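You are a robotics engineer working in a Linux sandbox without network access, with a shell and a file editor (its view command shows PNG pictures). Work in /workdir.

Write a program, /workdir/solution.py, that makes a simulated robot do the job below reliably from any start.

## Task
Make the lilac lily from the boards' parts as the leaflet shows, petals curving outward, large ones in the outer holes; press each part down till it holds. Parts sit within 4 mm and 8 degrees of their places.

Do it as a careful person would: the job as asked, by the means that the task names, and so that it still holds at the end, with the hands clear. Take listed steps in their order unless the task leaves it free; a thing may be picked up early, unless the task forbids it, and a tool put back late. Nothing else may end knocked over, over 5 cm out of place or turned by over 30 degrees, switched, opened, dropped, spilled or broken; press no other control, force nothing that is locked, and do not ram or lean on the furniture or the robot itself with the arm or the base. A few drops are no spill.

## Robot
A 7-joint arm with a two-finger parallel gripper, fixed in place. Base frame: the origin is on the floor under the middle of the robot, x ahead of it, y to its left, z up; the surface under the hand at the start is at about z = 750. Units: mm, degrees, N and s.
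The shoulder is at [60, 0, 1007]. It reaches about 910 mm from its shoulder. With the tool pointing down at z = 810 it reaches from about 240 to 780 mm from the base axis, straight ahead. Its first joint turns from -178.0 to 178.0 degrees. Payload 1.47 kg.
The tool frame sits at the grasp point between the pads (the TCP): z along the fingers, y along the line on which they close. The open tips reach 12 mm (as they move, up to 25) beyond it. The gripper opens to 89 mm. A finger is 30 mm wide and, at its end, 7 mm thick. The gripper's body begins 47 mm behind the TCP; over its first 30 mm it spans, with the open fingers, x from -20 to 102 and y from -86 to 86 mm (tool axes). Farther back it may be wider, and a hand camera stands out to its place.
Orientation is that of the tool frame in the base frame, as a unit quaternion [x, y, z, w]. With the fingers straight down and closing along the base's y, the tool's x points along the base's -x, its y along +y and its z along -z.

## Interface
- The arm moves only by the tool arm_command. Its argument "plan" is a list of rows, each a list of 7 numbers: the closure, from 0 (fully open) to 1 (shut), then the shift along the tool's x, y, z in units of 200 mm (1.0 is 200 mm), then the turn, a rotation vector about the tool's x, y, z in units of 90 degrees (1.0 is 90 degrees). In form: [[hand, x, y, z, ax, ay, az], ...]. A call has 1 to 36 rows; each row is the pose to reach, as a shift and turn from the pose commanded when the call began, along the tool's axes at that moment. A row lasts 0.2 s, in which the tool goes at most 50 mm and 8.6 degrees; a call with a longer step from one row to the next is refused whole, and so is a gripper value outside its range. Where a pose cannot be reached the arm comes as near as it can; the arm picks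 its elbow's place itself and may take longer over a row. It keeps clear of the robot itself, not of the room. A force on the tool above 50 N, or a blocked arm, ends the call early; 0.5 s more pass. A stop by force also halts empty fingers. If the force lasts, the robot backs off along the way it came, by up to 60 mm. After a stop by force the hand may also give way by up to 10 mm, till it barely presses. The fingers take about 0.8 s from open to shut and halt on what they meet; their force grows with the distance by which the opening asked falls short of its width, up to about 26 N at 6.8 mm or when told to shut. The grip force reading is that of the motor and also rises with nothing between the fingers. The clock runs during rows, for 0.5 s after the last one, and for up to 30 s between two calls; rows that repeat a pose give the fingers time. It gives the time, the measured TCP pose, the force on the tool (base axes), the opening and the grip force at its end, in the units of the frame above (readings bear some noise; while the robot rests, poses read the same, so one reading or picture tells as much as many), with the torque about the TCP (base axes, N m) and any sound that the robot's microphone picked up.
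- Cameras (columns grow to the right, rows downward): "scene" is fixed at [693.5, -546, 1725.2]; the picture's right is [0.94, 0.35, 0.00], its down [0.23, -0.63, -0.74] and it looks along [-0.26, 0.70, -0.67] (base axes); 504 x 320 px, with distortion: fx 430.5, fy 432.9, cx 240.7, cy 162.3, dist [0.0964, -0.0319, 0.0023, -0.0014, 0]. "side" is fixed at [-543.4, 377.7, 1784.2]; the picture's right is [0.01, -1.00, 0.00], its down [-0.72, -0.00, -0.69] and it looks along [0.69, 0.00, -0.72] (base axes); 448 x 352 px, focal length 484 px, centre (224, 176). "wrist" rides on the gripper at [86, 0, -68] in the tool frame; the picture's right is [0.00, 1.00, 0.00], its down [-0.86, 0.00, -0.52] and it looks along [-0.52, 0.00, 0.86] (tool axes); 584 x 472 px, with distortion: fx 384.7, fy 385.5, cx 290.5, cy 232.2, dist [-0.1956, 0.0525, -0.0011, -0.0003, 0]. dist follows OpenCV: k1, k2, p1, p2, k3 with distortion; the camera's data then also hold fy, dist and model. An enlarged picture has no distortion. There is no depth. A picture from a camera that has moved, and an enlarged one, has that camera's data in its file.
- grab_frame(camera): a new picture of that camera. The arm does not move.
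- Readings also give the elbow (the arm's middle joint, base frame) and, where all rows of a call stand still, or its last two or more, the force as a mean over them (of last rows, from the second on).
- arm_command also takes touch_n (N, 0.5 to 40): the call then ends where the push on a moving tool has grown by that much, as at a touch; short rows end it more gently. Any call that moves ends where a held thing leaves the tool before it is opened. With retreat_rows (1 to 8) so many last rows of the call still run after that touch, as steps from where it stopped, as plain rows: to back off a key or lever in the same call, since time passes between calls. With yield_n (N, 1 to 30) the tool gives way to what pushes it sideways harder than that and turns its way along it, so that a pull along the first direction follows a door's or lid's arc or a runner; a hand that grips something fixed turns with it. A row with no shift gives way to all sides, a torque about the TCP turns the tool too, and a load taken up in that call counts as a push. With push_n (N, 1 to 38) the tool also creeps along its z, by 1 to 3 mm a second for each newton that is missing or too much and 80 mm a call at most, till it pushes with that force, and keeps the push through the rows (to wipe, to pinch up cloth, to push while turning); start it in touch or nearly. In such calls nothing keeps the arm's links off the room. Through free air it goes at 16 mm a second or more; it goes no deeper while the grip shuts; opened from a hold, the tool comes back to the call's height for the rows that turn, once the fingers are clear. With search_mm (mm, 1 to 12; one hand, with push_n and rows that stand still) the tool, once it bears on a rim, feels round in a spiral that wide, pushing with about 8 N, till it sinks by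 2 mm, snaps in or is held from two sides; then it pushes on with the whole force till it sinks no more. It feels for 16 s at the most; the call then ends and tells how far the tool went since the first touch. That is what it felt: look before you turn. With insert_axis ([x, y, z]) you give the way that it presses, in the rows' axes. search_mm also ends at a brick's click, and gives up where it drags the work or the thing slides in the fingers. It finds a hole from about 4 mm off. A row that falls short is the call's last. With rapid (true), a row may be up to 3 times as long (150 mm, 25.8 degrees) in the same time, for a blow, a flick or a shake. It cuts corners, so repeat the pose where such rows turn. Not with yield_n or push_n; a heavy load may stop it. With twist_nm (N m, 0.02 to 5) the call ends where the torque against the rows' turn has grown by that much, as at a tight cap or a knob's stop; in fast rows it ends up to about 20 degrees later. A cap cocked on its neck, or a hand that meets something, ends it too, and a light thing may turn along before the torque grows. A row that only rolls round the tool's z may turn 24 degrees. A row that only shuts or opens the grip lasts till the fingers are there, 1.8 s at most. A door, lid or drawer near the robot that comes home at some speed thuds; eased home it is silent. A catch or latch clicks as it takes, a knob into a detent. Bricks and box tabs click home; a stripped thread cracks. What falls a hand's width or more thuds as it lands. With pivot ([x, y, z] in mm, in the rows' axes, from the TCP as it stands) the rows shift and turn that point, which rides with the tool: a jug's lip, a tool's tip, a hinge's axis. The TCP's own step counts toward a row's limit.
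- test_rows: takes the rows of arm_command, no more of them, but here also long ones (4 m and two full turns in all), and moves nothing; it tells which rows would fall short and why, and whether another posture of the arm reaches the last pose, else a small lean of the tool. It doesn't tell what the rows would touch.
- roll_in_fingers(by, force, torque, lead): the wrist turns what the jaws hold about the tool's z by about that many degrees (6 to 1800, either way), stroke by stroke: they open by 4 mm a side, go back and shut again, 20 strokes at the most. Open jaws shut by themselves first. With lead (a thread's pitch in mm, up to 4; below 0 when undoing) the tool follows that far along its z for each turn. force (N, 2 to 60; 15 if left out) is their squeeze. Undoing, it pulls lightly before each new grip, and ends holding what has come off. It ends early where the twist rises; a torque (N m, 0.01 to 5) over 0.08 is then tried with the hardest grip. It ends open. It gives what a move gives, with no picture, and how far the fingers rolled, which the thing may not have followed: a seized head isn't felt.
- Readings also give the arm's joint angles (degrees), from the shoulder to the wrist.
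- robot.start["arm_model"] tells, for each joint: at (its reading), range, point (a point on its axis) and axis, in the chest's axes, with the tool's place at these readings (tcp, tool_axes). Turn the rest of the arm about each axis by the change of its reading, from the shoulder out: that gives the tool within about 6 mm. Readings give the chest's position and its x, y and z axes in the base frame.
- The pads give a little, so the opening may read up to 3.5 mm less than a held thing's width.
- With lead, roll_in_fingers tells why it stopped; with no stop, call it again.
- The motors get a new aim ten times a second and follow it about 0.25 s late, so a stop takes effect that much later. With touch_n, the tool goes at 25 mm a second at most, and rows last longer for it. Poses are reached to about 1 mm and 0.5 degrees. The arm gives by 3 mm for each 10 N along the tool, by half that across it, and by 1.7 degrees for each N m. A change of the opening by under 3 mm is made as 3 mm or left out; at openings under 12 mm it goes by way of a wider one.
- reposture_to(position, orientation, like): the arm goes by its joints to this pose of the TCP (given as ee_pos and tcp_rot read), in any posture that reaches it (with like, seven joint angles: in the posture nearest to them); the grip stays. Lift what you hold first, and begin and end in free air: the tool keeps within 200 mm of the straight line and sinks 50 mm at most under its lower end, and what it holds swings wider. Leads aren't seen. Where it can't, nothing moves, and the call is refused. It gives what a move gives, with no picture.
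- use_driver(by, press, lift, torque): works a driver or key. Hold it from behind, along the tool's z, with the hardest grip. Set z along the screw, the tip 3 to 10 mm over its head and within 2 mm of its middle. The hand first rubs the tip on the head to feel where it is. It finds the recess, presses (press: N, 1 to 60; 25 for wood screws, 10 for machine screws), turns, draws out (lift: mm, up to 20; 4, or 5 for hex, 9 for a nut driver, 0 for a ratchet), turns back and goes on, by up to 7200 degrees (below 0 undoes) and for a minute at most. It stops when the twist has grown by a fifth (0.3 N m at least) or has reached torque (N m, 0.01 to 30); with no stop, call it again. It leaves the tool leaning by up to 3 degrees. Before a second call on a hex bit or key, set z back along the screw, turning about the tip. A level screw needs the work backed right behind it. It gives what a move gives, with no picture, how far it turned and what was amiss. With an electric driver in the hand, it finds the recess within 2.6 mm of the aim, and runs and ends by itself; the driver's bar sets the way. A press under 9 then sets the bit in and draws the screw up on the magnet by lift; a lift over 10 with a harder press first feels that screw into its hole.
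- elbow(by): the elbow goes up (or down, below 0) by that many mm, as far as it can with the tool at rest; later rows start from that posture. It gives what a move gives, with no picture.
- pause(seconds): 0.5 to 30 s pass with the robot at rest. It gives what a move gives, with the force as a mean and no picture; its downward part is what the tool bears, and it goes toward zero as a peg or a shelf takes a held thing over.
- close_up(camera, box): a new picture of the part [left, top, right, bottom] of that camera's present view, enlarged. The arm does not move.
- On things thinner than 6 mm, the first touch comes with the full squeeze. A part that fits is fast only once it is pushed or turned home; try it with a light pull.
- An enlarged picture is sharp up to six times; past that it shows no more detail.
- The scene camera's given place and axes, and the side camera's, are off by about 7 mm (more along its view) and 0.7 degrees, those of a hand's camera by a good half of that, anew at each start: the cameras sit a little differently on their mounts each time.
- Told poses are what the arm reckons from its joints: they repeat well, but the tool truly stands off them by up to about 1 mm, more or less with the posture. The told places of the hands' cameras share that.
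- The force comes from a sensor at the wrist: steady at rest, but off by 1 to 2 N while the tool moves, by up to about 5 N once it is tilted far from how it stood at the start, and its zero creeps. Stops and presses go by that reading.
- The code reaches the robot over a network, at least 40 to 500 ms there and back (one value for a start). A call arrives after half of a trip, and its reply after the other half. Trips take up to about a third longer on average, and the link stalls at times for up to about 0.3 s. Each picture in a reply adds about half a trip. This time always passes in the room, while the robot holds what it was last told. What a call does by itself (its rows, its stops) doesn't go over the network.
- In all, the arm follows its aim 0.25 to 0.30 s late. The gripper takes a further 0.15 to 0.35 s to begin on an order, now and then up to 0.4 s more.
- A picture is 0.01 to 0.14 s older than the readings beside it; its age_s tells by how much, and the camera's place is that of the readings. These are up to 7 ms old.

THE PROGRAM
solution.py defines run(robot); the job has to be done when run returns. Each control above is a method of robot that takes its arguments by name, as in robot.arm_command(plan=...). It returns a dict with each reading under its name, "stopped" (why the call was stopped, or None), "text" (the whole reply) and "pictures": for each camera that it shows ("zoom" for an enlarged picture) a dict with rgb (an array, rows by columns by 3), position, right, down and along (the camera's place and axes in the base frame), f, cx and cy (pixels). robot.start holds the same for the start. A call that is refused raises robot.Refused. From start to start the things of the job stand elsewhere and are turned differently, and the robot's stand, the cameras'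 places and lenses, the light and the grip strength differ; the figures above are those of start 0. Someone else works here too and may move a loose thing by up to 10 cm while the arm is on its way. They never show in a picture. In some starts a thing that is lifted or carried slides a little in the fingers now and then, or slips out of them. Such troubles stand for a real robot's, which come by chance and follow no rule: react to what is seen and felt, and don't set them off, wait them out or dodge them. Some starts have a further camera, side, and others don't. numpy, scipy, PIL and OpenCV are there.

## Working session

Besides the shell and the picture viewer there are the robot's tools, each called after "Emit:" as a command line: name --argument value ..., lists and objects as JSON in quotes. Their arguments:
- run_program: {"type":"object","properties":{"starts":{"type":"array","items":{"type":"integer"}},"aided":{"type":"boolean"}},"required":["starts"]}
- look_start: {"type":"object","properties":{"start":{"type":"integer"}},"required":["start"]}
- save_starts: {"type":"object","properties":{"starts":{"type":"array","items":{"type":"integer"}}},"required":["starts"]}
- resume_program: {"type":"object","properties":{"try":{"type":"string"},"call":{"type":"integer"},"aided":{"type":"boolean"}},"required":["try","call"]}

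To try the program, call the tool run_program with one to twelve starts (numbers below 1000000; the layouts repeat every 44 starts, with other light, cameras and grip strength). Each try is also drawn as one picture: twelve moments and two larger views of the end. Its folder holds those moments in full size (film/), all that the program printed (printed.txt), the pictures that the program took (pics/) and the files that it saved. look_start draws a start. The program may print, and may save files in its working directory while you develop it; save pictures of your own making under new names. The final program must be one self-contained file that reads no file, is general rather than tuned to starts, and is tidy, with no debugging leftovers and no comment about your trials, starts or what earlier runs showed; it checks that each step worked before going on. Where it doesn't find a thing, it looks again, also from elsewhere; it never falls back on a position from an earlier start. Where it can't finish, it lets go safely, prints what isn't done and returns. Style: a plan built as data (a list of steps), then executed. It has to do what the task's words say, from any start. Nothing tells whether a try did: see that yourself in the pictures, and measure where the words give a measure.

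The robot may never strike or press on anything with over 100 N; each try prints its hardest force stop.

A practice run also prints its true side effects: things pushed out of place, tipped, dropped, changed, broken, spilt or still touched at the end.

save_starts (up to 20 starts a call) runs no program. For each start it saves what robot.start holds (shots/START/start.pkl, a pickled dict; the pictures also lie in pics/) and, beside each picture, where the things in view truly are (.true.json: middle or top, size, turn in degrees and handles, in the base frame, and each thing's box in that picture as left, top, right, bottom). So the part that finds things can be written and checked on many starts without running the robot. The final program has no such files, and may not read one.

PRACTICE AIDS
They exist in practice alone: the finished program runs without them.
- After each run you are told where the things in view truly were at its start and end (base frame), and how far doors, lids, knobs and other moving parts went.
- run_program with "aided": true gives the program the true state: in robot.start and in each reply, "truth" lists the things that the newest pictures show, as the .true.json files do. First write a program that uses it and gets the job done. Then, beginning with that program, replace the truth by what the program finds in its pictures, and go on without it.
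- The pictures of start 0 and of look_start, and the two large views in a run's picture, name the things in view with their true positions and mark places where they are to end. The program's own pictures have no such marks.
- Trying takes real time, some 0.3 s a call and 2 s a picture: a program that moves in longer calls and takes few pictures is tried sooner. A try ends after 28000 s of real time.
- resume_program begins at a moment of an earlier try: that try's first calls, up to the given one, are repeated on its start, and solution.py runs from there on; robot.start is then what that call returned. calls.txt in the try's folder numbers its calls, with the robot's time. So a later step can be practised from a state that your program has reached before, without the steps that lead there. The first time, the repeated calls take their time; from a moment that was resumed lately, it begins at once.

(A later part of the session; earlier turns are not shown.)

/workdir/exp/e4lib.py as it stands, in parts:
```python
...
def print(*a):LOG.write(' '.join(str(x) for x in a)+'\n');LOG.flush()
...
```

```bash
cd /workdir && cat src/30_vision.py
```

```text
# ---------------------------------------------------------------- vision

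HOLE_PATCH = np.array([(x, y, 0) for x, y in product(np.linspace(-5.5, 5.5, 15), repeat=2)
                       if np.hypot(x, y) < 5.7])


class View:
    """A wrist picture. `mount` is the correction of the camera's place, shared by all views."""

    def __init__(self, picture, opening, mount):
        self.rgb = cv2.GaussianBlur(picture["rgb"].astype(np.float32), (0, 0), 0.7)
        self.channels = cv2.split(self.rgb)
        self.size = np.array(self.rgb.shape[1::-1])
        self.focus, self.centre = picture["f"], np.array([picture["cx"], picture["cy"]]) - 0.5
        self.told, self.mount = camera_pose(picture), mount
        self.masks, self.fields = {}, {}
        low, high, _ = hand_boxes(opening)
        boxes = [np.array(list(product(*zip(a - 2, b + 2)))) * [1, side, 1]
                 for a, b in zip(low[:4], high[:4]) for side in (1, -1)]
        self.fingers = self.paint(apply(self.told @ inverse(CAMERA), np.vstack(boxes)),
                                  np.arange(64).reshape(8, 8))

    @property
    def pose(self):
        return self.told @ self.mount

    def project(self, points):
        """Pixels and depths of points of the base frame."""
        pose = self.pose
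        seen = (points - pose[:3, 3]) @ pose[:3, :3]
        depth = np.maximum(seen[..., 2], 10)
        return seen[..., :2] / depth[..., None] * self.focus + self.centre, depth

    def read(self, image, pixels):
        column, row = np.moveaxis(np.round(pixels).astype(int).clip(0, self.size - 1), -1, 0)
        return image[row, column]

    def shows(self, pixels, blind=None):
        inside = ((pixels > 5) & (pixels < self.size - 6)).all(-1)
        return inside & (self.read(self.fingers if blind is None else blind, pixels) == 0)

    def paint(self, corners, pieces):
        image = np.zeros(self.rgb.shape[:2], np.uint8)
        pixels = np.round(self.project(corners)[0] * 16).astype(np.int32)
        for piece in pieces:
            cv2.fillConvexPoly(image, cv2.convexHull(pixels[piece]), 1, 8, 4)
        return image

    def silhouette(self, thing):
        return self.paint(apply(thing.placing, thing.kind.shape.corners), thing.kind.shape.pieces)

    def mask(self, colour):
        if colour not in self.masks:
            self.masks[colour] = cv2.medianBlur(colour(self).astype(np.uint8), 3)
        return self.masks[colour]

    def field(self, colour):
        """The distance from each pixel to the colour, and its slopes."""
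        if colour not in self.fields:
            mask = self.mask(colour)
            outside, inside = (cv2.distanceTransform(m, cv2.DIST_L2, 5).clip(0, 999)
                               for m in (1 - mask, mask))
            distance = cv2.GaussianBlur(outside - inside, (0, 0), 1)
            self.fields[colour] = np.dstack([distance, *np.gradient(distance)[::-1]])
        return self.fields[colour]

    def blind_to(self, thing, others, fingers=True):
        """Where the outline of a thing cannot be told from the fingers or from other things."""
        blind = np.zeros_like(self.fingers)
        depth = self.project(thing.middle)[1]
        for other in others:
            hides = other.kind.freedom is LOOSE and self.project(other.middle)[1] < depth
            if other is not thing and (hides or other.kind.colour is thing.kind.colour):
                blind |= self.silhouette(other)
        blind = cv2.dilate(blind, None, iterations=int(1.5 * self.focus / depth) + 1)
        return blind | self.fingers if fingers else blind

    def edge_offsets(self, thing, blind, reach):
        """Outline pixels with their depths and normals, and how far outside them the edge is."""
        pixels, depths = self.project(apply(thing.placing, thing.kind.shape.corners))
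        scale = self.focus / depths.mean()
        points, normals = [np.zeros((0, 2))], [np.zeros((0, 2))]
        for line in cv2.findContours(self.silhouette(thing), cv2.RETR_LIST, cv2.CHAIN_APPROX_NONE)[0]:
            if len(line) > 20:
                index = np.arange(0, len(line), int(np.clip(2 * scale, 2, 12)))
                near = line[(index + np.arange(-3, 4)[:, None]) % len(line), 0]
                points.append(near[2:5].mean(0))
                normals.append(unit((near[-1] - near[0])[:, ::-1] * [-1, 1]))
        points, normals = np.vstack(points), np.vstack(normals)
        shown = self.shows(points, blind)
        points, normals = points[shown], normals[shown]
        if not len(points):
            return np.zeros((0, 6))
        span = int(min(reach * scale, 80)) + 6
        steps = np.arange(-span, span + 1)
        grid = (points[:, None] + normals[:, None] * steps[:, None]).astype(np.float32)
        inside = self.read(self.mask(thing.kind.colour), grid) > 0
        leaves = inside[:, 3:-5] & ~inside[:, 4:-4]
        nearest = np.where(leaves, abs(steps[4:-4] - 0.5), np.inf).argmin(1)[:, None]
        window = nearest + np.arange(1, 6)
        contrast = length(np.diff(cv2.remap(self.rgb, grid, None, cv2.INTER_LINEAR), axis=1))
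        weight = np.take_along_axis(contrast, window, 1) ** 4 + 1e-9
        offsets = (weight * (steps[window] + 0.5)).sum(1) / weight.sum(1)
        return np.c_[points, depths[cKDTree(pixels).query(points)[1]], normals,
                     np.where(leaves.any(1), offsets, np.nan)]

    def hole_offsets(self, thing, blind):
        """The same for the dark middles of a thing's holes, along columns and along rows."""
        holes = thing.kind.shape.holes
        pixels, depths = self.project(apply(thing.placing, holes))
        patches = self.project(apply(thing.placing, holes[:, None] + HOLE_PATCH))[0]
        shown = self.shows(patches, blind).all(1)
        if not shown.any() or between(thing.pose[:3, 2], self.pose[:3, 3] - thing.middle) > 62:
            return np.zeros((0, 6))
        light = cv2.remap(self.rgb, patches.astype(np.float32), None, cv2.INTER_LINEAR).sum(2) + 1
        dark = np.maximum(0, 0.65 - light / np.percentile(light, 85, axis=1)[:, None]) + 1e-9
        offsets = (dark[..., None] * patches).sum(1) / dark.sum(1)[:, None] - pixels
        offsets[dark.mean(1) < 0.03] = np.nan
        return np.vstack([np.c_[pixels, depths, 0 * pixels + way, offsets @ way][shown]
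                          for way in np.eye(2)])

    def evidence(self, thing, blind, reach):
        """Points of a thing, the ways in which they are seen to be off, by how far, and how surely."""
        edges, holes = self.edge_offsets(thing, blind, reach), self.hole_offsets(thing, blind)
        rows = np.vstack([edges, np.repeat(holes, 12 if thing.kind.freedom is FLAT else 2, 0)])
        rays, depths, normals = (rows[:, :2] - self.centre) / self.focus, rows[:, 2], rows[:, 3:5]
        points = apply(self.pose, np.c_[rays, np.ones(len(rays))] * depths[:, None])
        ways = np.c_[normals, -(normals * rays).sum(1)] @ self.pose[:3, :3].T
        return points, ways, rows[:, 5] * depths / self.focus, 0.5 + 0.7 * depths / self.focus


def camera_pose(picture):
    axes = Rotation.from_matrix(np.c_[picture["right"], picture["down"], picture["along"]])
    return frame(axes.as_matrix(), picture["position"])


class Fit:
    """Moves things, as one body, until their outlines and holes match the views."""

    def __init__(self, things, views, others=(), freedom=None, held=False):
        self.things = things
        self.sights = [(thing, view, view.blind_to(thing, others, fingers=not held))
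                       for thing in things for view in views]
        self.stiffness = 1 / (np.array(freedom or things[0].kind.freedom) + 1e-5) ** 2
        self.motion = np.zeros(7)
        self.match = 0.0

    def equations(self, reach):
        """Normal equations in the body's shift, turn and squash, and the camera's shift and turn."""
        matrix = np.diag(np.r_[self.stiffness, np.zeros(6)])
        vector = np.r_[-self.stiffness * self.motion, np.zeros(6)]
        matched, total = 0, 10
        for thing, view, blind in self.sights:
            points, ways, offsets, noise = view.evidence(thing, blind, reach)
            offsets = np.nan_to_num(offsets, nan=1e6)
            arms, pinch = points - self.things[0].middle, thing.pose[:3, :3] @ thing.pinch
            axes, eye = view.pose[:3, :3], view.pose[:3, 3]
            slopes = np.c_[ways, np.radians(np.cross(arms, ways)), (ways @ pinch) * (arms @ pinch),
                           -ways @ axes, -np.radians(np.cross(points - eye, ways)) @ axes]
            weights = 1 / (noise * (1 + (offsets / (0.4 * noise + 0.4 * reach)) ** 2)) ** 2
            matrix += slopes.T * weights @ slopes
            vector += slopes.T * weights @ offsets
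            matched, total = matched + (abs(offsets) < noise).sum(), total + len(offsets)
        self.match = matched / total
        return matrix, vector

    def step(self, motion):
        self.motion += motion
        change = about(self.things[0].middle, twist(motion))
        for thing in self.things:
            thing.pose = change @ thing.pose
            thing.scale *= np.exp(motion[6])

    def solve(self, reach=6):
        """Returns the share of the visible outline that matches."""
        for span in [*np.geomspace(reach, 1, int(4 + reach / 2)), 1]:
            matrix, vector = self.equations(span)
            self.step(np.linalg.solve(matrix[:7, :7], vector[:7]))
        return self.match


def calibrate(mount, things, views, reach):
    """Fits the camera's mount together with all the things, and corrects it in place."""
    fits = [Fit([thing], views, things) for thing in things]
    stiffness = 1 / np.array([4, 4, 6, 0.5, 0.5, 0.5]) ** 2
    for span in np.geomspace(reach, 1, 8):
        total, pull, parts = np.diag(stiffness), -stiffness * untwist(mount), []
        for fit in fits:
            matrix, vector = fit.equations(span)
            parts.append(np.linalg.solve(matrix[:7, :7], np.c_[matrix[:7, 7:], vector[:7]]))
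            total += matrix[7:, 7:] - matrix[7:, :7] @ parts[-1][:, :6]
            pull += vector[7:] - matrix[7:, :7] @ parts[-1][:, 6]
        motion = np.linalg.solve(total, pull)
        mount[:] = mount @ twist(motion)
        for fit, part in zip(fits, parts):
            fit.step(part[:, 6] - part[:, :6] @ motion)


def coloured_share(views, colour, points):
    """For each point, the share of the views showing it that see the colour there, and their number."""
    hits = count = 0
    for view in views:
        pixels = view.project(points)[0]
        shown = view.shows(pixels)
        hits, count = hits + shown * view.read(view.mask(colour), pixels), count + shown
    return hits / np.maximum(count, 1), count


def find_patch(views, colour, height, pattern, yaws, allowed):
    """The pose on the table at which a pattern (above 0: the colour, below 0: not it) fits best."""
    grid = np.stack(np.meshgrid(np.arange(-100.0, 1100, 4), np.arange(-900.0, 900, 4),
                                [TABLE + height], indexing="ij"), -1)[:, :, 0]
    share, count = coloured_share(views, colour, grid)
    permitted = allowed(grid)
    local = grid[:101, :101] - grid[50, 50]
    best = (0, None)
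    for yaw in yaws:
        weights = pattern(*np.moveaxis(apply(spin(2, -yaw), local)[..., :2], -1, 0))
        score = permitted
        for image, zone in ((share, weights > 0), ((count > 0) - share, weights < 0)):
            score = score * cv2.filter2D(image, -1, zone / zone.sum(), borderType=cv2.BORDER_CONSTANT)
        if score.max() > best[0]:
            spot = grid[np.unravel_index(score.argmax(), score.shape)] - height * Z
            best = (score.max(), shift(spot) @ spin(2, yaw))
    return best


def guesses(kind, views, turns, spots, keep):
    """Draws many poses into the kind's colour at once; returns the best distinct ones as things."""
    points = kind.shape.sample(36) - kind.shape.middle
    for softness in np.geomspace(12, 1.5, 20):
        arms = points @ turns.transpose(0, 2, 1)
        matrix, vector, cost = 0.5 * np.eye(6), 0, 0
        for view in views:
            pixels, depths = view.project(arms + spots[:, None])
            field, shown = view.read(view.field(kind.colour), pixels), view.shows(pixels)
            misses = np.maximum(field[..., 0] * depths / view.focus, 0) * shown
            inward = -(field[..., 1:] * (pixels - view.centre)).sum(-1) / view.focus
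            ways = np.dstack([field[..., 1:], inward]) @ view.pose[:3, :3].T
            slopes = np.dstack([ways, np.cross(arms, ways) / 30])
            weighted = slopes.transpose(0, 2, 1) * ((misses > 0) / (1 + (misses / softness) ** 2))[:, None]
            matrix, vector = matrix + weighted @ slopes, vector - weighted @ misses[..., None]
            cost = cost + (np.minimum(misses, 4) + 0.7 * ~shown).mean(1)
        motion = 1.3 * np.linalg.solve(matrix, vector)[..., 0]
        order = cost.argsort()[:max(60, int(0.92 * len(cost)))]
        spots = (spots + motion[:, :3])[order]
        turns = (Rotation.from_rotvec(motion[:, 3:] / 30).as_matrix() @ turns)[order]
    found = []
    for turn, spot in zip(turns, spots):
        thing = Thing(kind, frame(turn, spot) @ shift(-kind.shape.middle))
        if len(found) < keep and not any(alike(thing, other) for other in found):
            found.append(thing)
    return found


def alike(a, b):
    same_axis = between(a.pose[:3, 2], b.pose[:3, 2]) < 30
    return same_axis and cKDTree(a.skin).query(b.skin[::9])[0].max() < 10


def recognise(kinds, views, spot, others):
    """The thing of one of these kinds that best explains what is at a spot, and its match."""
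    best = (0, None)
    turns = Rotation.random(260, random_state=1).as_matrix()
    for kind in kinds:
        anchors = np.resize(kind.shape.sample(13) - kind.shape.middle, (260, 3, 1))
        for thing in guesses(kind, views, turns, spot - 0.5 * (turns @ anchors)[..., 0], 5):
            match = Fit([thing], views, others).solve()
            if kind is CALYX:
                match, thing = best_yaw(thing, views, others)
            if match > best[0] and supported(thing, others):
                best = (match, thing)
    return best


def supported(thing, others):
    height = thing.skin[:, 2].min() - TABLE
    gap = cKDTree(np.vstack([other.skin for other in others])).query(thing.skin)[0].min()
    return height > -6 and min(height, gap) < 6


def best_yaw(calyx, views, others):
    turned = [Thing(CALYX, calyx.pose @ spin(2, yaw)) for yaw in range(0, 120, 20)]
    return max(((Fit([thing], views, others).solve(2), thing) for thing in turned),
               key=lambda option: option[0])


def discover(wanted, views, centre, radius, known):
    """Finds things of the wanted kinds, all of one colour, near a spot and apart from known ones."""
    wanted, found, colour = list(wanted), [], wanted[0].colour
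    across = np.arange(-radius, radius, 4.0)
    cells = np.stack(np.meshgrid(centre[0] + across, centre[1] + across,
                                 TABLE + np.arange(3.0, 125, 4)), -1).reshape(-1, 3)
    cells = cells[length((cells - centre)[:, :2]) < radius]
    share, count = coloured_share(views, colour, cells)
    cells = cells[(share > 0.74) & (count >= max(2, 0.6 * len(views)))]

    def apart(points, thing, distance):
        return cKDTree(thing.skin).query(points, distance_upper_bound=distance + 1)[0] > distance

    for thing in known:
        if thing.kind.colour is colour:
            cells = cells[apart(cells, thing, 10)]
    untried, options = cells, []
    for _ in range(8 + 5 * len(wanted)):
        options.sort(key=lambda option: option[0])
        if options and options[-1][0] > (SURE if len(untried) > 6 else LIKELY):
            thing = options.pop()[1]
            found.append(thing)
            wanted.remove(thing.kind)
            untried = untried[apart(untried, thing, 10)]
            options = [(Fit([other], views, known + found).solve(3), other) for _, other in options
                       if other.kind in wanted and apart(other.skin, thing, 4).mean() > 0.7]
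        elif wanted and len(untried) > 6:
            seeds = untried[::len(untried) // 500 + 1]
            seed = seeds[cKDTree(untried).query_ball_point(seeds, 22, return_length=True).argmax()]
            match, thing = recognise(dict.fromkeys(wanted), views, seed, known + found)
            untried = untried[length(untried - seed) > 22]
            if match > 0.8 * LIKELY and all(apart(thing.skin, other, 3).mean() > 0.7
                                            for other in known + found if other.kind.colour is colour):
                options.append((match, thing))
                untried = untried[apart(untried, thing, 5)]
    return found


SURE, LIKELY = 0.72, 0.5
```

```bash
cd /workdir && cat src/40_arm.py; cat dev/spy.py dev/off.py
```

```text
# ---------------------------------------------------------------- free space

class Setback(Exception):
    """A step did not go as planned."""


class Space:
    """Tells how much room the hand, the arm and a carried part have among given points."""

    def __init__(self, points):
        self.points = points
        self.tree = cKDTree(points)

    def hand_room(self, tool, opening, sweep=0, closing=False):
        """With sweep, also on the way in along the tool's z; with closing, also between the pads."""
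        low, high, margin = hand_boxes(opening)
        up = tool[2, :3] * [1, -np.sign(tool[2, 1]), 1]
        room = (tool[2, 3] + np.minimum(low * up, high * up).sum(1) - TABLE - margin).min()
        if room < 0:
            return room
        low[:, 2] -= sweep
        if closing:
            low[0, 1] = -high[0, 1]
        local = (self.points - tool[:3, 3]) @ tool[:3, :3]
        local[:, 1] = abs(local[:, 1])
        local = local[((local > low.min(0) - 25) & (local < high.max(0) + 25)).all(1)].T
        gaps = np.maximum(low[:, :, None] - local, local - high[:, :, None]).max(1)
        return min(room, (gaps - margin[:, None]).min(initial=20))

    def arm_room(self, q):
        tool, elbow, wrist = forward(q)
        centres = np.stack([tool[..., :3, 3] - back * tool[..., :3, 2] for back in (180, 245)]
                           + [wrist + t * (elbow - wrist) for t in np.linspace(0, 1, 6)], -2)
        reach = self.tree.query(centres, distance_upper_bound=120)[0]
        radii = np.r_[52, 55, 70, 60, 70, 80, 90, 90]
        return (np.minimum(reach, centres[..., 2] - TABLE - 15) - radii).min(-1)

    def part_room(self, points):
        return min(self.tree.query(points, distance_upper_bound=40)[0].min(),
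                   points[:, 2].min() - TABLE)

    def posture(self, tool, near, then=()):
        """Good joint angles for a pose, from which straight moves reach the poses that follow."""
        options = postures(tool)
        if len(options):
            options = options[self.arm_room(options) > 12]
        cost = awkwardness(options) + 0.1 * abs(options - near).sum(1)
        for q in options[cost.argsort()[:9:4]]:
            end = q
            for goal in then:
                end = track(end, goal)
                if end is None or self.arm_room(end) < 5 or abs(end - q).max() > 60:
                    break
            else:
                return q
        return None

    def room_along(self, start, end, opening, load):
        q = np.linspace(start, end, int(abs(end - start).max() / 2.5) + 2)
        room = self.arm_room(q).min()
        for tool in forward(q)[0]:
            room = min(room, self.hand_room(tool, opening, closing=True))
            if load is not None:
                room = min(room, self.part_room(apply(tool, load)))
            if room < 0:
                break
        return room

    def route(self, start, end, opening, load):
        """Postures to go through, by the lowest way that has room."""
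        wanted = min(15, *(self.room_along(q, q, opening, load) - 2 for q in (start, end)))
        for level in (0, 170, 240, 310, 380, None):
            first, last = (tucked(q) if level is None else raised(q, TABLE + level)
                           for q in (start, end))
            for via in ([[]] if level == 0 else [[first], [last], [first, last]]):
                way = [start, *via, end]
                if all(self.room_along(a, b, opening, load) > wanted for a, b in zip(way, way[1:])):
                    return way[1:]
        return None


def raised(q, height):
    """The posture with the tool at least that high, drawn in as far as the reach demands."""
    tool = forward(q)[0]
    for inward in (0, 50, 110, 180):
        step = max(0, height - tool[2, 3]) * Z - inward * unit(tool[:3, 3] * [1, 1, 0])
        found = track(q, shift(step) @ tool)
        if found is not None:
            return found
    return q


def tucked(q):
    return np.array([heading(forward(q)[0][:3, 3] - SHOULDER), 0, 0, 90, 0, 90, q[6]])


# ---------------------------------------------------------------- the arm

class Arm:
    """The robot's controls, in poses of the base frame."""

    def __init__(self, robot):
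        self.robot = robot
        self.lens = robot.start["pictures"]["wrist"]
        self.read(robot.start)
        self.asked = self.opening

    def read(self, reply):
        self.reply = reply
        self.tool = frame(Rotation.from_quat(reply["tcp_rot"]).as_matrix(), reply["ee_pos"])
        self.joints = np.array(reply["joint angles"], float)
        self.force = np.array(reply["ft_force"], float)
        self.opening, self.squeeze = reply["gripper_width"], reply["gripper_force"]

    def rows(self, motions, **options):
        closure = float(np.clip(1 - self.asked / OPEN, 0, 1))
        plan = [[closure, *(motion / [200, 200, 200, 90, 90, 90]).tolist()] for motion in motions]
        self.read(self.robot.arm_command(plan=plan, **options))
        return not self.reply["stopped"]

    def fingers(self, opening):
        if opening != self.asked:
            self.asked = opening
            self.rows(np.zeros((1, 6)))

    def move(self, goal, step=30, **options):
        """Goes straight to a pose, by so many mm a row; tells whether nothing stopped it."""
        motion = untwist(inverse(self.tool) @ goal)
        count = int(min(36, max(length(motion[:3]) / step, length(motion[3:]) / 7.5) + 1))
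        return self.rows(np.outer(np.arange(1, count + 1) / count, motion), **options)

    def move_by(self, offset, step=30, **options):
        return self.move(shift(offset) @ self.tool, step, **options)

    def push(self, direction, force, rows=6):
        axis = (direction @ self.tool[:3, :3]).tolist()
        self.rows(np.zeros((rows, 6)), push_n=force, insert_axis=axis)

    def swing(self, q, splits=2):
        """Goes by the joints, in halves where the whole way is too curved or is refused."""
        if abs(q - self.joints).max() < 0.5:
            return True
        tools = forward(np.linspace(self.joints, q, 15))[0]
        path, goal = tools[:, :3, 3], tools[-1]
        sag = min(path[0, 2], path[-1, 2]) - path[:, 2].min()
        bow = length(path - np.linspace(path[0], path[-1], 15)).max()
        if sag < 35 and bow < 150:
            try:
                self.read(self.robot.reposture_to(
                    position=goal[:3, 3].tolist(), like=q.tolist(),
                    orientation=Rotation.from_matrix(goal[:3, :3]).as_quat().tolist()))
                return not self.reply["stopped"]
            except self.robot.Refused:
                pass
        if not splits:
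            return self.move(goal, 45)
        return self.swing((self.joints + q) / 2, splits - 1) and self.swing(q, splits - 1)

    def photograph(self, points=None):
        """An undistorted wrist picture, enlarged to the given points if there are any."""
        size = np.array(self.lens["rgb"].shape[1::-1])
        low, high = 0 * size, size
        if points is not None:
            seen = apply(inverse(self.tool @ CAMERA), points)
            rays = (seen[:, :2] / np.maximum(seen[:, 2:], 1)).clip(-1, 1)
            bulge = np.polyval([*self.lens["dist"][1::-1], 1], length(rays) ** 2)
            pixels = rays * bulge[:, None] * self.lens["f"] + [self.lens["cx"], self.lens["cy"]]
            low = (pixels.min(0) - 45).clip(0, size - 90)
            high = (pixels.max(0) + 45).clip(90, size)
        box = np.r_[low, high].astype(int).tolist()
        return self.robot.close_up(camera="wrist", box=box)["pictures"]["zoom"]




# ---- development only
import pickle as _pickle, time as _time
np.set_printoptions(precision=1,suppress=True,linewidth=200)
_LOG=open('log.txt','w');_NOW=[0,0]
def log(*a):_LOG.write('%4d %6.1f '%tuple(_NOW)+' '.join(('%.2f'%x if isinstance(x,float) else str(x)) for x in a)+'\n');_LOG.flush()
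class Spy:
    def __init__(s,robot):
        s.r=robot;s.Refused=robot.Refused;s.start=dict(robot.start);s.truth={};s.f=open('replies.pkl','wb')
        if 'wrist' not in s.start.get('pictures',{}):
            s.start['pictures']={c:robot.grab_frame(camera=c)['pictures'][c] for c in ('wrist','scene')}
        s.keep('start',{},s.start)
    def keep(s,name,kw,r):
        _pickle.dump((name,kw,dict(r)),s.f);s.f.flush()
        for t in r.get('truth') or []:s.truth[t['name'],tuple(t['centre'])]=t
    def __getattr__(s,name):
        def call(**kw):
            t=_NOW[1]
            try:r=getattr(s.r,name)(**kw)
            except s.Refused as e:
                log('  ! refused',name,str(e)[:150],np.array(kw.get('like',[])),'from',s.q);_pickle.dump((name,kw,str(e)),s.f);raise
            _NOW[0]+=1;_NOW[1]=r.get('time_s',t);s.keep(name,kw,r)
            if name=='reposture_to':log('  . swing',np.array(r['joint angles']),'dq %.0f'%abs(np.array(kw['like'])-s.q).max(),'dt %.1f'%(_NOW[1]-t),'off %.0f'%abs(np.array(kw['like'])-r['joint angles']).max(),r['stopped'] or '')
            if name=='arm_command':log('  . rows',len(kw['plan']),{k:v for k,v in kw.items() if k not in('plan','insert_axis')},np.array(r['ee_pos']),'F',np.array(r['ft_force']),'w',r['gripper_width'],r['gripper_force'],r.get('heard') or '',(r['stopped'] or '')[:60],'SHORT' if 'out of reach' in r['text'] else '')
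            if 'joint angles' in r:s.q=np.array(r['joint angles'])
            return r
        if name=='q':return np.array(s.start['joint angles'])
        return call
import sys,glob,time;sys.path.insert(0,'/workdir/tools')
from rp import *
for f in sorted(glob.glob('/workdir/src/*.py')):exec(compile(open(f).read(),f,'exec'))
np.set_printoptions(precision=1,suppress=True,linewidth=200)
NAME={'holder':'stem holder','petal board':'petal board','stem board':'stem board','stem':'taped lily','leaf pair':'leaf pair','calyx':'calyx','large petal':'large lily','small petal':'small lily','stamen bunch':'lily stamen'}
def truths(R):
    T={}
    for n,kw,r in R:
        for t in r.get('truth') or []:T[t['name'],tuple(t['centre'])]=t
    return list(T.values())
def centre(th):
    c=th.kind.shape.corners;m=(c.min(0)+c.max(0))/2
    if th.kind.freedom is FLAT:m[2]=c[:,2].max()/2
    return apply(th.pose,m)
def err(th,T):
    c=centre(th);t=[t for t in T if NAME[th.kind.name] in t['name']]
    if not t:return np.full(4,np.nan)
    t=min(t,key=lambda t:length(c-t['centre']));return np.r_[c-t['centre'],between(th.pose[:3,2],Z)-t['tilt']]
def overlay(v,things):
    im=v.rgb.clip(0,255).astype(np.uint8).copy()
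    for t in things:
        cv2.drawContours(im,cv2.findContours(v.silhouette(t),cv2.RETR_LIST,cv2.CHAIN_APPROX_NONE)[0],-1,(255,0,0),1)
        for p in v.project(apply(t.placing,t.kind.shape.holes))[0]:cv2.circle(im,tuple(np.round(p).astype(int).clip(-999,999)),1,(255,255,0),-1)
    return im
```

```bash
cd /workdir && cat dev/collect.py dev/percept.py
```

```text
def viewpoints(point,distance,tool,seen):
    az,el,roll=np.array(list(product(range(0,360,30),(82,70,58,46),range(0,360,30)))).T
    cameras=shift(point)@spin(2,az)@spin(1,270-el)@spin(2,roll)@shift(-distance*Z)
    tools=cameras@inverse(CAMERA)
    cost=between(tools[:,:3,2],-Z)+0.2*turn_between(tools,tool)
    for d in seen:cost+=4*np.maximum(0,48-between(cameras[:,:3,2],d))
    return tools[cost.argsort()]
def run(robot):
    robot=Spy(robot);arm=Arm(robot)
    poles=[np.linspace([*p['position'][:2],700],p['position'],60) for n,p in robot.start['pictures'].items() if n!='wrist']
    space=Space(np.vstack(poles))
    def go(q):
        way=space.route(arm.joints,q,OPEN,None)
        if way is None:return False
        for w in way:arm.swing(w)
        return True
    azs=(-22,12,46)
    if heading(arm.tool[:3,3])>15:azs=azs[::-1]
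    for az in azs:
        tool=spin(2,az)@shift([450,0,1230])@spin(1,170)@spin(2,-90)@inverse(CAMERA)
        q=space.posture(tool,arm.joints);log('over',az,tool[:3,3],tool[:3,2],q)
        if q is not None and go(q):arm.photograph()
    T=lambda n:[t for t in robot.truth.values() if n in t['name']][0]
    pts=poles[:]
    for n in('petal board','stem board','holder'):
        t=T(n);pts.append(apply(shift([*t['centre'][:2],750])@spin(2,t['yaw']),Shape().box([-150,-120,0],[150,120,150],15).skin))
    for t in [t for t in robot.truth.values() if 'leaflet' in t['name']]:pts.append(apply(shift([*t['centre'][:2],750])@spin(2,t['yaw'])@shift([0,-121,0])@spin(0,-30),Shape().box([-150,0,0],[150,10,420],15).skin))
    space=Space(np.vstack(pts))
    zones=[('petal board',400,3),('holder',330,1),('stem board',400,3)]
    if azs[-1]<0:zones=zones[::-1]
    for n,dist,k in zones:
        seen=[]
        for i in range(k):
            t0=_time.time()
            for tool in viewpoints(np.r_[T(n)['centre'][:2],770],dist,arm.tool,seen):
                q=space.posture(tool,arm.joints)
                if q is not None and awkwardness(q)<30 and space.hand_room(tool,OPEN)>15 and go(q):break
            seen.append((arm.tool@CAMERA)[:3,2]);log(n,arm.tool[:3,3],'dir',100*seen[-1],'cpu+move %.1f'%(_time.time()-t0));arm.photograph()
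exec(open('/workdir/dev/off.py').read())
def rect(x,y,a,b,m):return 2*((abs(x)<a)&(abs(y)<b))-1*((abs(x)<a+m)&(abs(y)<b+m))
ims=[]
for s in sys.argv[1:]:
    R=replies('01[67]_start'+s);T=truths(R);mount=np.eye(4);t0=time.time()
    V=[View(r['pictures']['zoom'],88.8,mount) for n,k,r in R if n=='close_up'];O=V[:3]
    near=lambda g:(length(g[...,:2])>300)&(length(g[...,:2])<850)
    s1,a=find_patch(O,wood,8,lambda x,y:rect(x,y,120,75,20),range(0,180,4),near)
    s2,b=find_patch(O,wood,8,lambda x,y:rect(x,y,120,75,20),range(0,180,4),lambda g:near(g)&(length(g-a[:3,3])>280))
    a,b=sorted([a,b],key=lambda p:-heading(p[:3,3]));row=shift((a+b)[:3,3]/2)@spin(2,heading(b[:3,3]-a[:3,3]))
    a,b=[p if p[:3,0]@row[:3,0]>0 else p@spin(2,180) for p in (a,b)]
    s3,h=find_patch(O,pale,16,lambda x,y:2*(np.hypot(x,y)<55)-1*(np.hypot(x,y)<75),[0],lambda g:length(g-row[:3,3])<230)
    s4,l=find_patch(O,pale,0,lambda x,y:2*((abs(x)<140+.15*y)&(y>0)&(y<90))-1*((abs(x)<175)&(y>-30)&(y<90)),heading(row[:3,0])+np.arange(-24,25,3),lambda g:length(g-apply(row,200*Y))<220)
    lt=[t for t in T if 'leaflet' in t['name']]
    print(s,'scores %.2f %.2f %.2f %.2f'%(s1,s2,s3,s4),'H',apply(inverse(row),h[:3,3])[:2],'L',untwist(inverse(row)@l)[[0,1,5]],untwist(inverse(shift(lt[0]['centre'])@spin(2,lt[0]['yaw']))@l)[[0,1,5]] if lt else '','%.1fs'%(time.time()-t0))
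    if len(V)<10:continue
    th=[Thing(PETAL_BOARD,a),Thing(STEM_BOARD,b),Thing(HOLDER,h)]
    calibrate(mount,th,V,14)
    A,B=sorted([V[3:6],V[7:10]],key=lambda v:length(sum(x.pose[:3,3] for x in v)/3-a[:3,3]))
    th+=discover([LARGE]*3+[SMALL]*3,A,a[:3,3],270,th);t1=time.time()
    th+=discover([STEM,LEAVES,CALYX],B,b[:3,3],250,th)
    th+=discover([STAMENS],B,b[:3,3],130,th);t2=time.time()
    calibrate(mount,th,V,3);print('  mount',untwist(mount)*[1,1,1,10,10,10],'%.1f %.1f %.1fs'%(t1-t0,t2-t1,time.time()-t2))
    E=np.array([err(t,T) for t in th]);m=np.nanmedian(E,0);print('  ',len(th),'med',m,' '.join('%s%s%.2f'%(t.kind.name[:2]+t.kind.name[-1],e if abs(e-m).max()>2 else '',Fit([t],A if t.kind.colour is lilac else B if t.kind.freedom is LOOSE else V,th,[0]*7).solve(1)) for t,e in zip(th,E)))
    ims+=[(s,overlay(v,th)) for v in (A[0],B[0])];pickle.dump((mount,l,[(t.kind.name,t.pose) for t in th]),open(f'/workdir/dev/scene{s}.pkl','wb'))
sheet(ims,cols=2,sc=1.3)
```

View /workdir/start0/pics/000_scene.png

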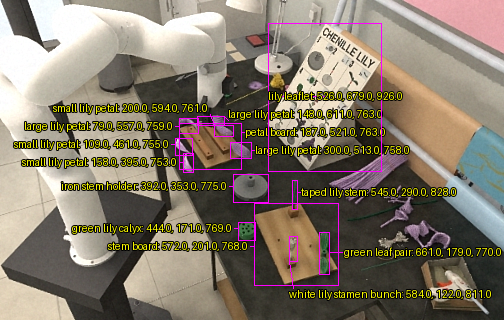

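```bash
cd /workdir && cat tools/rp.py; ls runs view dev; OMP_NUM_THREADS=1 timeout 500 python dev/percept.py 0 24
```

```text
import pickle,sys,cv2,numpy as np,glob
def path(run):return sorted(glob.glob(f'/workdir/runs/{run}'))[-1] if '_' in run else sorted(glob.glob(f'/workdir/runs/*_start{run}'))[-1]
def replies(run):
    f=open(path(run)+'/replies.pkl','rb');o=[]
    while True:
        try:r=pickle.load(f)
        except Exception:return o
        if not isinstance(r[2],str):o.append(r)
def sheet(ims,out='/workdir/view/m.png',cols=4,sc=.6):
    o=[]
    for t,im in ims:
        c=np.zeros((472,584,3),np.uint8);im=im[:472,:584,::-1];c[:im.shape[0],:im.shape[1]]=im
        c=cv2.resize(c,None,fx=sc,fy=sc,interpolation=cv2.INTER_AREA);cv2.putText(c,str(t),(3,12),0,0.4,(0,255,255),1);o.append(c)
    while len(o)%cols:o.append(np.zeros_like(o[0]))
    cv2.imwrite(out,np.vstack([np.hstack(o[i:i+cols]) for i in range(0,len(o),cols)]))
if __name__=='__main__':
    # rp.py cols scale run:calls ...   calls = a-b or a,b,c
    ims=[]
    for a in sys.argv[3:]:
        run,c=a.split(':');R=replies(run)
        ix=[i for p in c.split(',') for i in range(int(p.split('-')[0]),int(p.split('-')[-1])+1)]
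        ims+=[(f'{run} {i}',R[i][2]['pictures']['zoom']['rgb']) for i in ix if i<len(R) and R[i][0]=='close_up']
    sheet(ims,cols=int(sys.argv[1]),sc=float(sys.argv[2]))
dev:
collect.py
off.py
percept.py
scene0.pkl
scene10.pkl
scene13.pkl
scene17.pkl
scene19.pkl
scene23.pkl
scene24.pkl
scene28.pkl
scene4.pkl
scene6.pkl
scene7.pkl
spy.py

runs:
003_start0
004_start24
005_start24
006_start0
006_start1
006_start2
006_start3
006_start4
006_start5
007_start24
008_start24
009_start24
010_start24
011_start0
013_start0
013_start4
014_start24
015_start24
016_start0
016_start13
016_start19
016_start4
017_start1
017_start10
017_start13
017_start17
017_start18
017_start23
017_start24
017_start28
017_start4
017_start6
017_start7
017_start9

view:
a.png
b.png
m.png
m2.png
0 scores 0.83 0.67 0.94 0.80 H [15.9  2.7] L [-102.4  216.1   -3. ] [  -4.4 -130.8    1.6] 1.1s
  mount [-0.5 -3.5 -3.7  4.9 -0.5  2.7] 4.7 3.3 1.0s
   12 med [-0.1  0.3  0.7  0.4] ped0.66 std0.38 hor0.67 lal0.83 lal0.75 sml[-0.3  0.3  3.3  1.7]0.82 sml0.68 sml0.62 lal0.60 ler0.74 cax0.83 stm0.74
24 scores 0.82 0.60 0.90 0.80 H [ 44.1 118.6] L [-97.2 246.7  -6. ] [  -9.8 -117.9   -0.2] 1.1s
  mount [ 1.5  1.1 -5.3 -3.1  0.8  4. ] 2.8 1.9 1.1s
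   13 med [-0.  -0.3  0.2  0.1] ped0.83 std0.82 hor0.79 lal0.81 lal0.86 lal0.91 sml0.87 sml0.83 sml0.77 cax0.87 ler0.72 stm0.76 sth0.66
```

View /workdir/view/m.png

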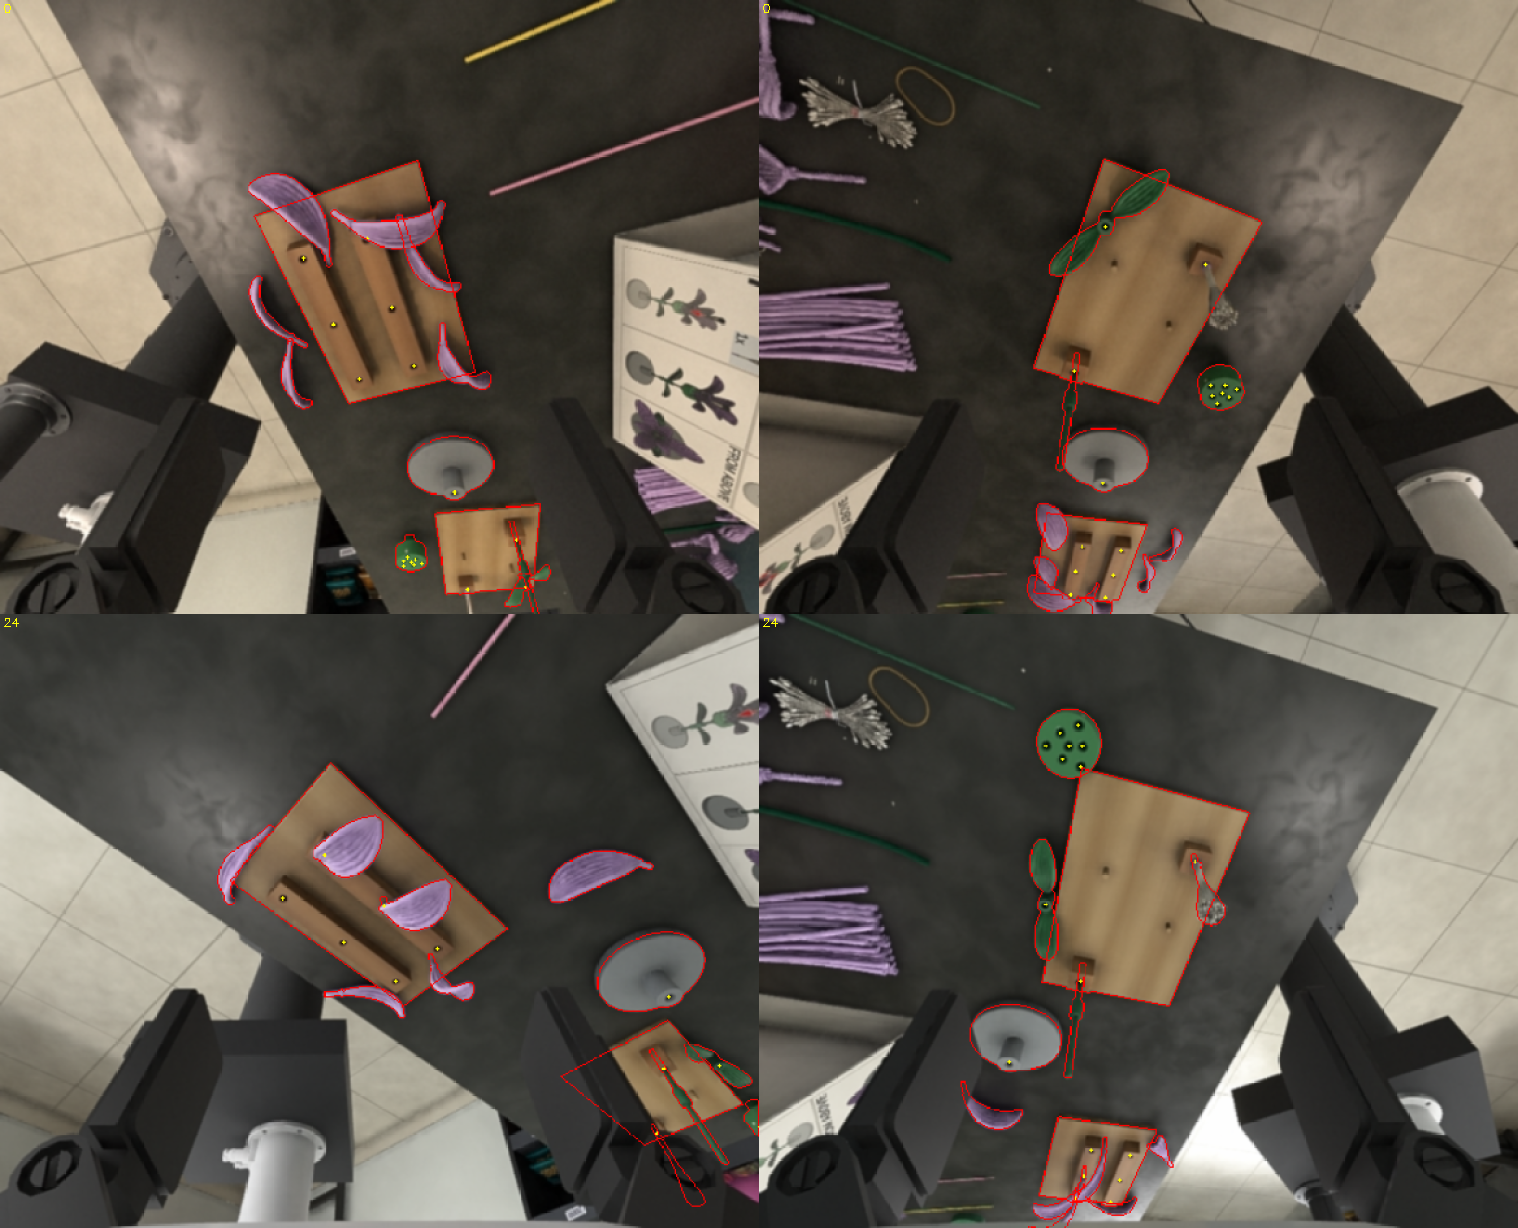

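```bash
cd /workdir && cat > /tmp/c.py <<'E'
import pickle,json,glob,numpy as np
for s in range(0,30):
    d=pickle.load(open(f'shots/{s}/start.pkl','rb'))
    T={}
    for f in glob.glob(f'shots/{s}/pics/*.true.json')+glob.glob(f'shots/{s}/*.true.json'):
        j=json.load(open(f)); j=j if isinstance(j,list) else j.get('things',j)
        for t in j:T[t['name']]=t
    h=[t for n,t in T.items() if 'holder' in n]
    print(s,d['chest position'],list(d['pictures']),h and (h[0]['centre'],round(np.hypot(*h[0]['centre'][:2]))))
print(h)
E
python /tmp/c.py; python tools/rp.py 3 0.8 016_start0:0-6 017_start6:0-6
```

```text
0 [0.1, 0.1, 1007.0] ['scene', 'wrist', 'side'] ([392.0, 353.0, 775.0], 528)
1 [0.0, 0.0, 1006.9] ['scene', 'wrist', 'side'] ([588.0, 317.0, 775.0], 668)
2 [0.1, -0.1, 1007.0] ['scene', 'wrist', 'side'] ([452.0, 334.0, 775.0], 562)
3 [0.1, -0.0, 1007.0] ['scene', 'wrist', 'side'] ([436.0, 462.0, 775.0], 635)
4 [0.1, -0.1, 1007.2] ['scene', 'wrist', 'side'] ([631.0, 309.0, 775.0], 703)
5 [-0.1, 0.1, 1007.0] ['scene', 'wrist', 'side'] ([538.0, 346.0, 775.0], 640)
6 [0.1, 0.0, 1007.0] ['scene', 'wrist', 'side'] ([546.0, 281.0, 775.0], 614)
7 [0.1, -0.1, 1007.0] ['scene', 'wrist', 'side'] ([562.0, 430.0, 775.0], 708)
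8 [0.0, 0.1, 1007.0] ['scene', 'wrist', 'side'] ([434.0, 435.0, 775.0], 614)
9 [0.1, 0.2, 1007.1] ['scene', 'wrist', 'side'] ([466.0, -249.0, 775.0], 528)
10 [0.1, -0.0, 1007.1] ['scene', 'wrist', 'side'] ([528.0, -27.0, 775.0], 529)
11 [0.1, -0.1, 1007.0] ['scene', 'wrist', 'side'] ([472.0, 289.0, 775.0], 553)
12 [-0.2, 0.0, 1006.9] ['scene', 'wrist', 'side'] ([469.0, 422.0, 775.0], 631)
13 [-0.1, -0.0, 1006.9] ['scene', 'wrist', 'side'] ([533.0, 323.0, 775.0], 623)
14 [-0.1, 0.2, 1006.9] ['scene', 'wrist', 'side'] ([484.0, 394.0, 775.0], 624)
15 [-0.1, 0.1, 1007.0] ['scene', 'wrist', 'side'] ([550.0, 267.0, 775.0], 611)
16 [0.1, -0.0, 1007.1] ['scene', 'wrist', 'side'] ([508.0, 300.0, 775.0], 590)
17 [-0.0, 0.1, 1007.0] ['scene', 'wrist', 'side'] ([451.0, -34.0, 775.0], 452)
18 [0.0, -0.1, 1007.2] ['scene', 'wrist', 'side'] ([612.0, 268.0, 775.0], 668)
19 [-0.2, -0.2, 1007.0] ['scene', 'wrist', 'side'] ([392.0, -174.0, 775.0], 429)
20 [0.2, 0.1, 1006.9] ['scene', 'wrist', 'side'] ([489.0, 285.0, 775.0], 566)
21 [0.1, 0.1, 1007.0] ['scene', 'wrist', 'side'] ([473.0, 393.0, 775.0], 615)
22 [-0.2, 0.1, 1007.0] ['scene', 'wrist', 'side'] ([548.0, 371.0, 775.0], 662)
23 [-0.1, 0.0, 1007.1] ['scene', 'wrist', 'side'] ([429.0, -143.0, 775.0], 452)
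24 [-0.0, 0.1, 1006.9] ['scene', 'wrist', 'side'] ([511.0, 370.0, 775.0], 631)
25 [0.0, -0.0, 1006.9] ['scene', 'wrist', 'side'] ([474.0, -27.0, 775.0], 475)
26 [0.1, -0.0, 1007.2] ['scene', 'wrist', 'side'] ([442.0, 229.0, 775.0], 498)
27 [-0.1, 0.0, 1007.0] ['scene', 'wrist', 'side'] ([508.0, -63.0, 775.0], 512)
28 [-0.0, -0.1, 1007.0] ['scene', 'wrist', 'side'] ([452.0, 337.0, 775.0], 564)
29 [0.0, -0.2, 1007.0] ['scene', 'wrist', 'side'] ([428.0, 377.0, 775.0], 570)
[{'name': 'iron stem holder', 'centre': [428.0, 377.0, 775.0], 'size': [110.0, 110.0, 50.0], 'yaw': -39.0, 'tilt': 0, 'foot_top_z': [750.0, 800.0], 'box': [199, 121, 233, 151]}]
```

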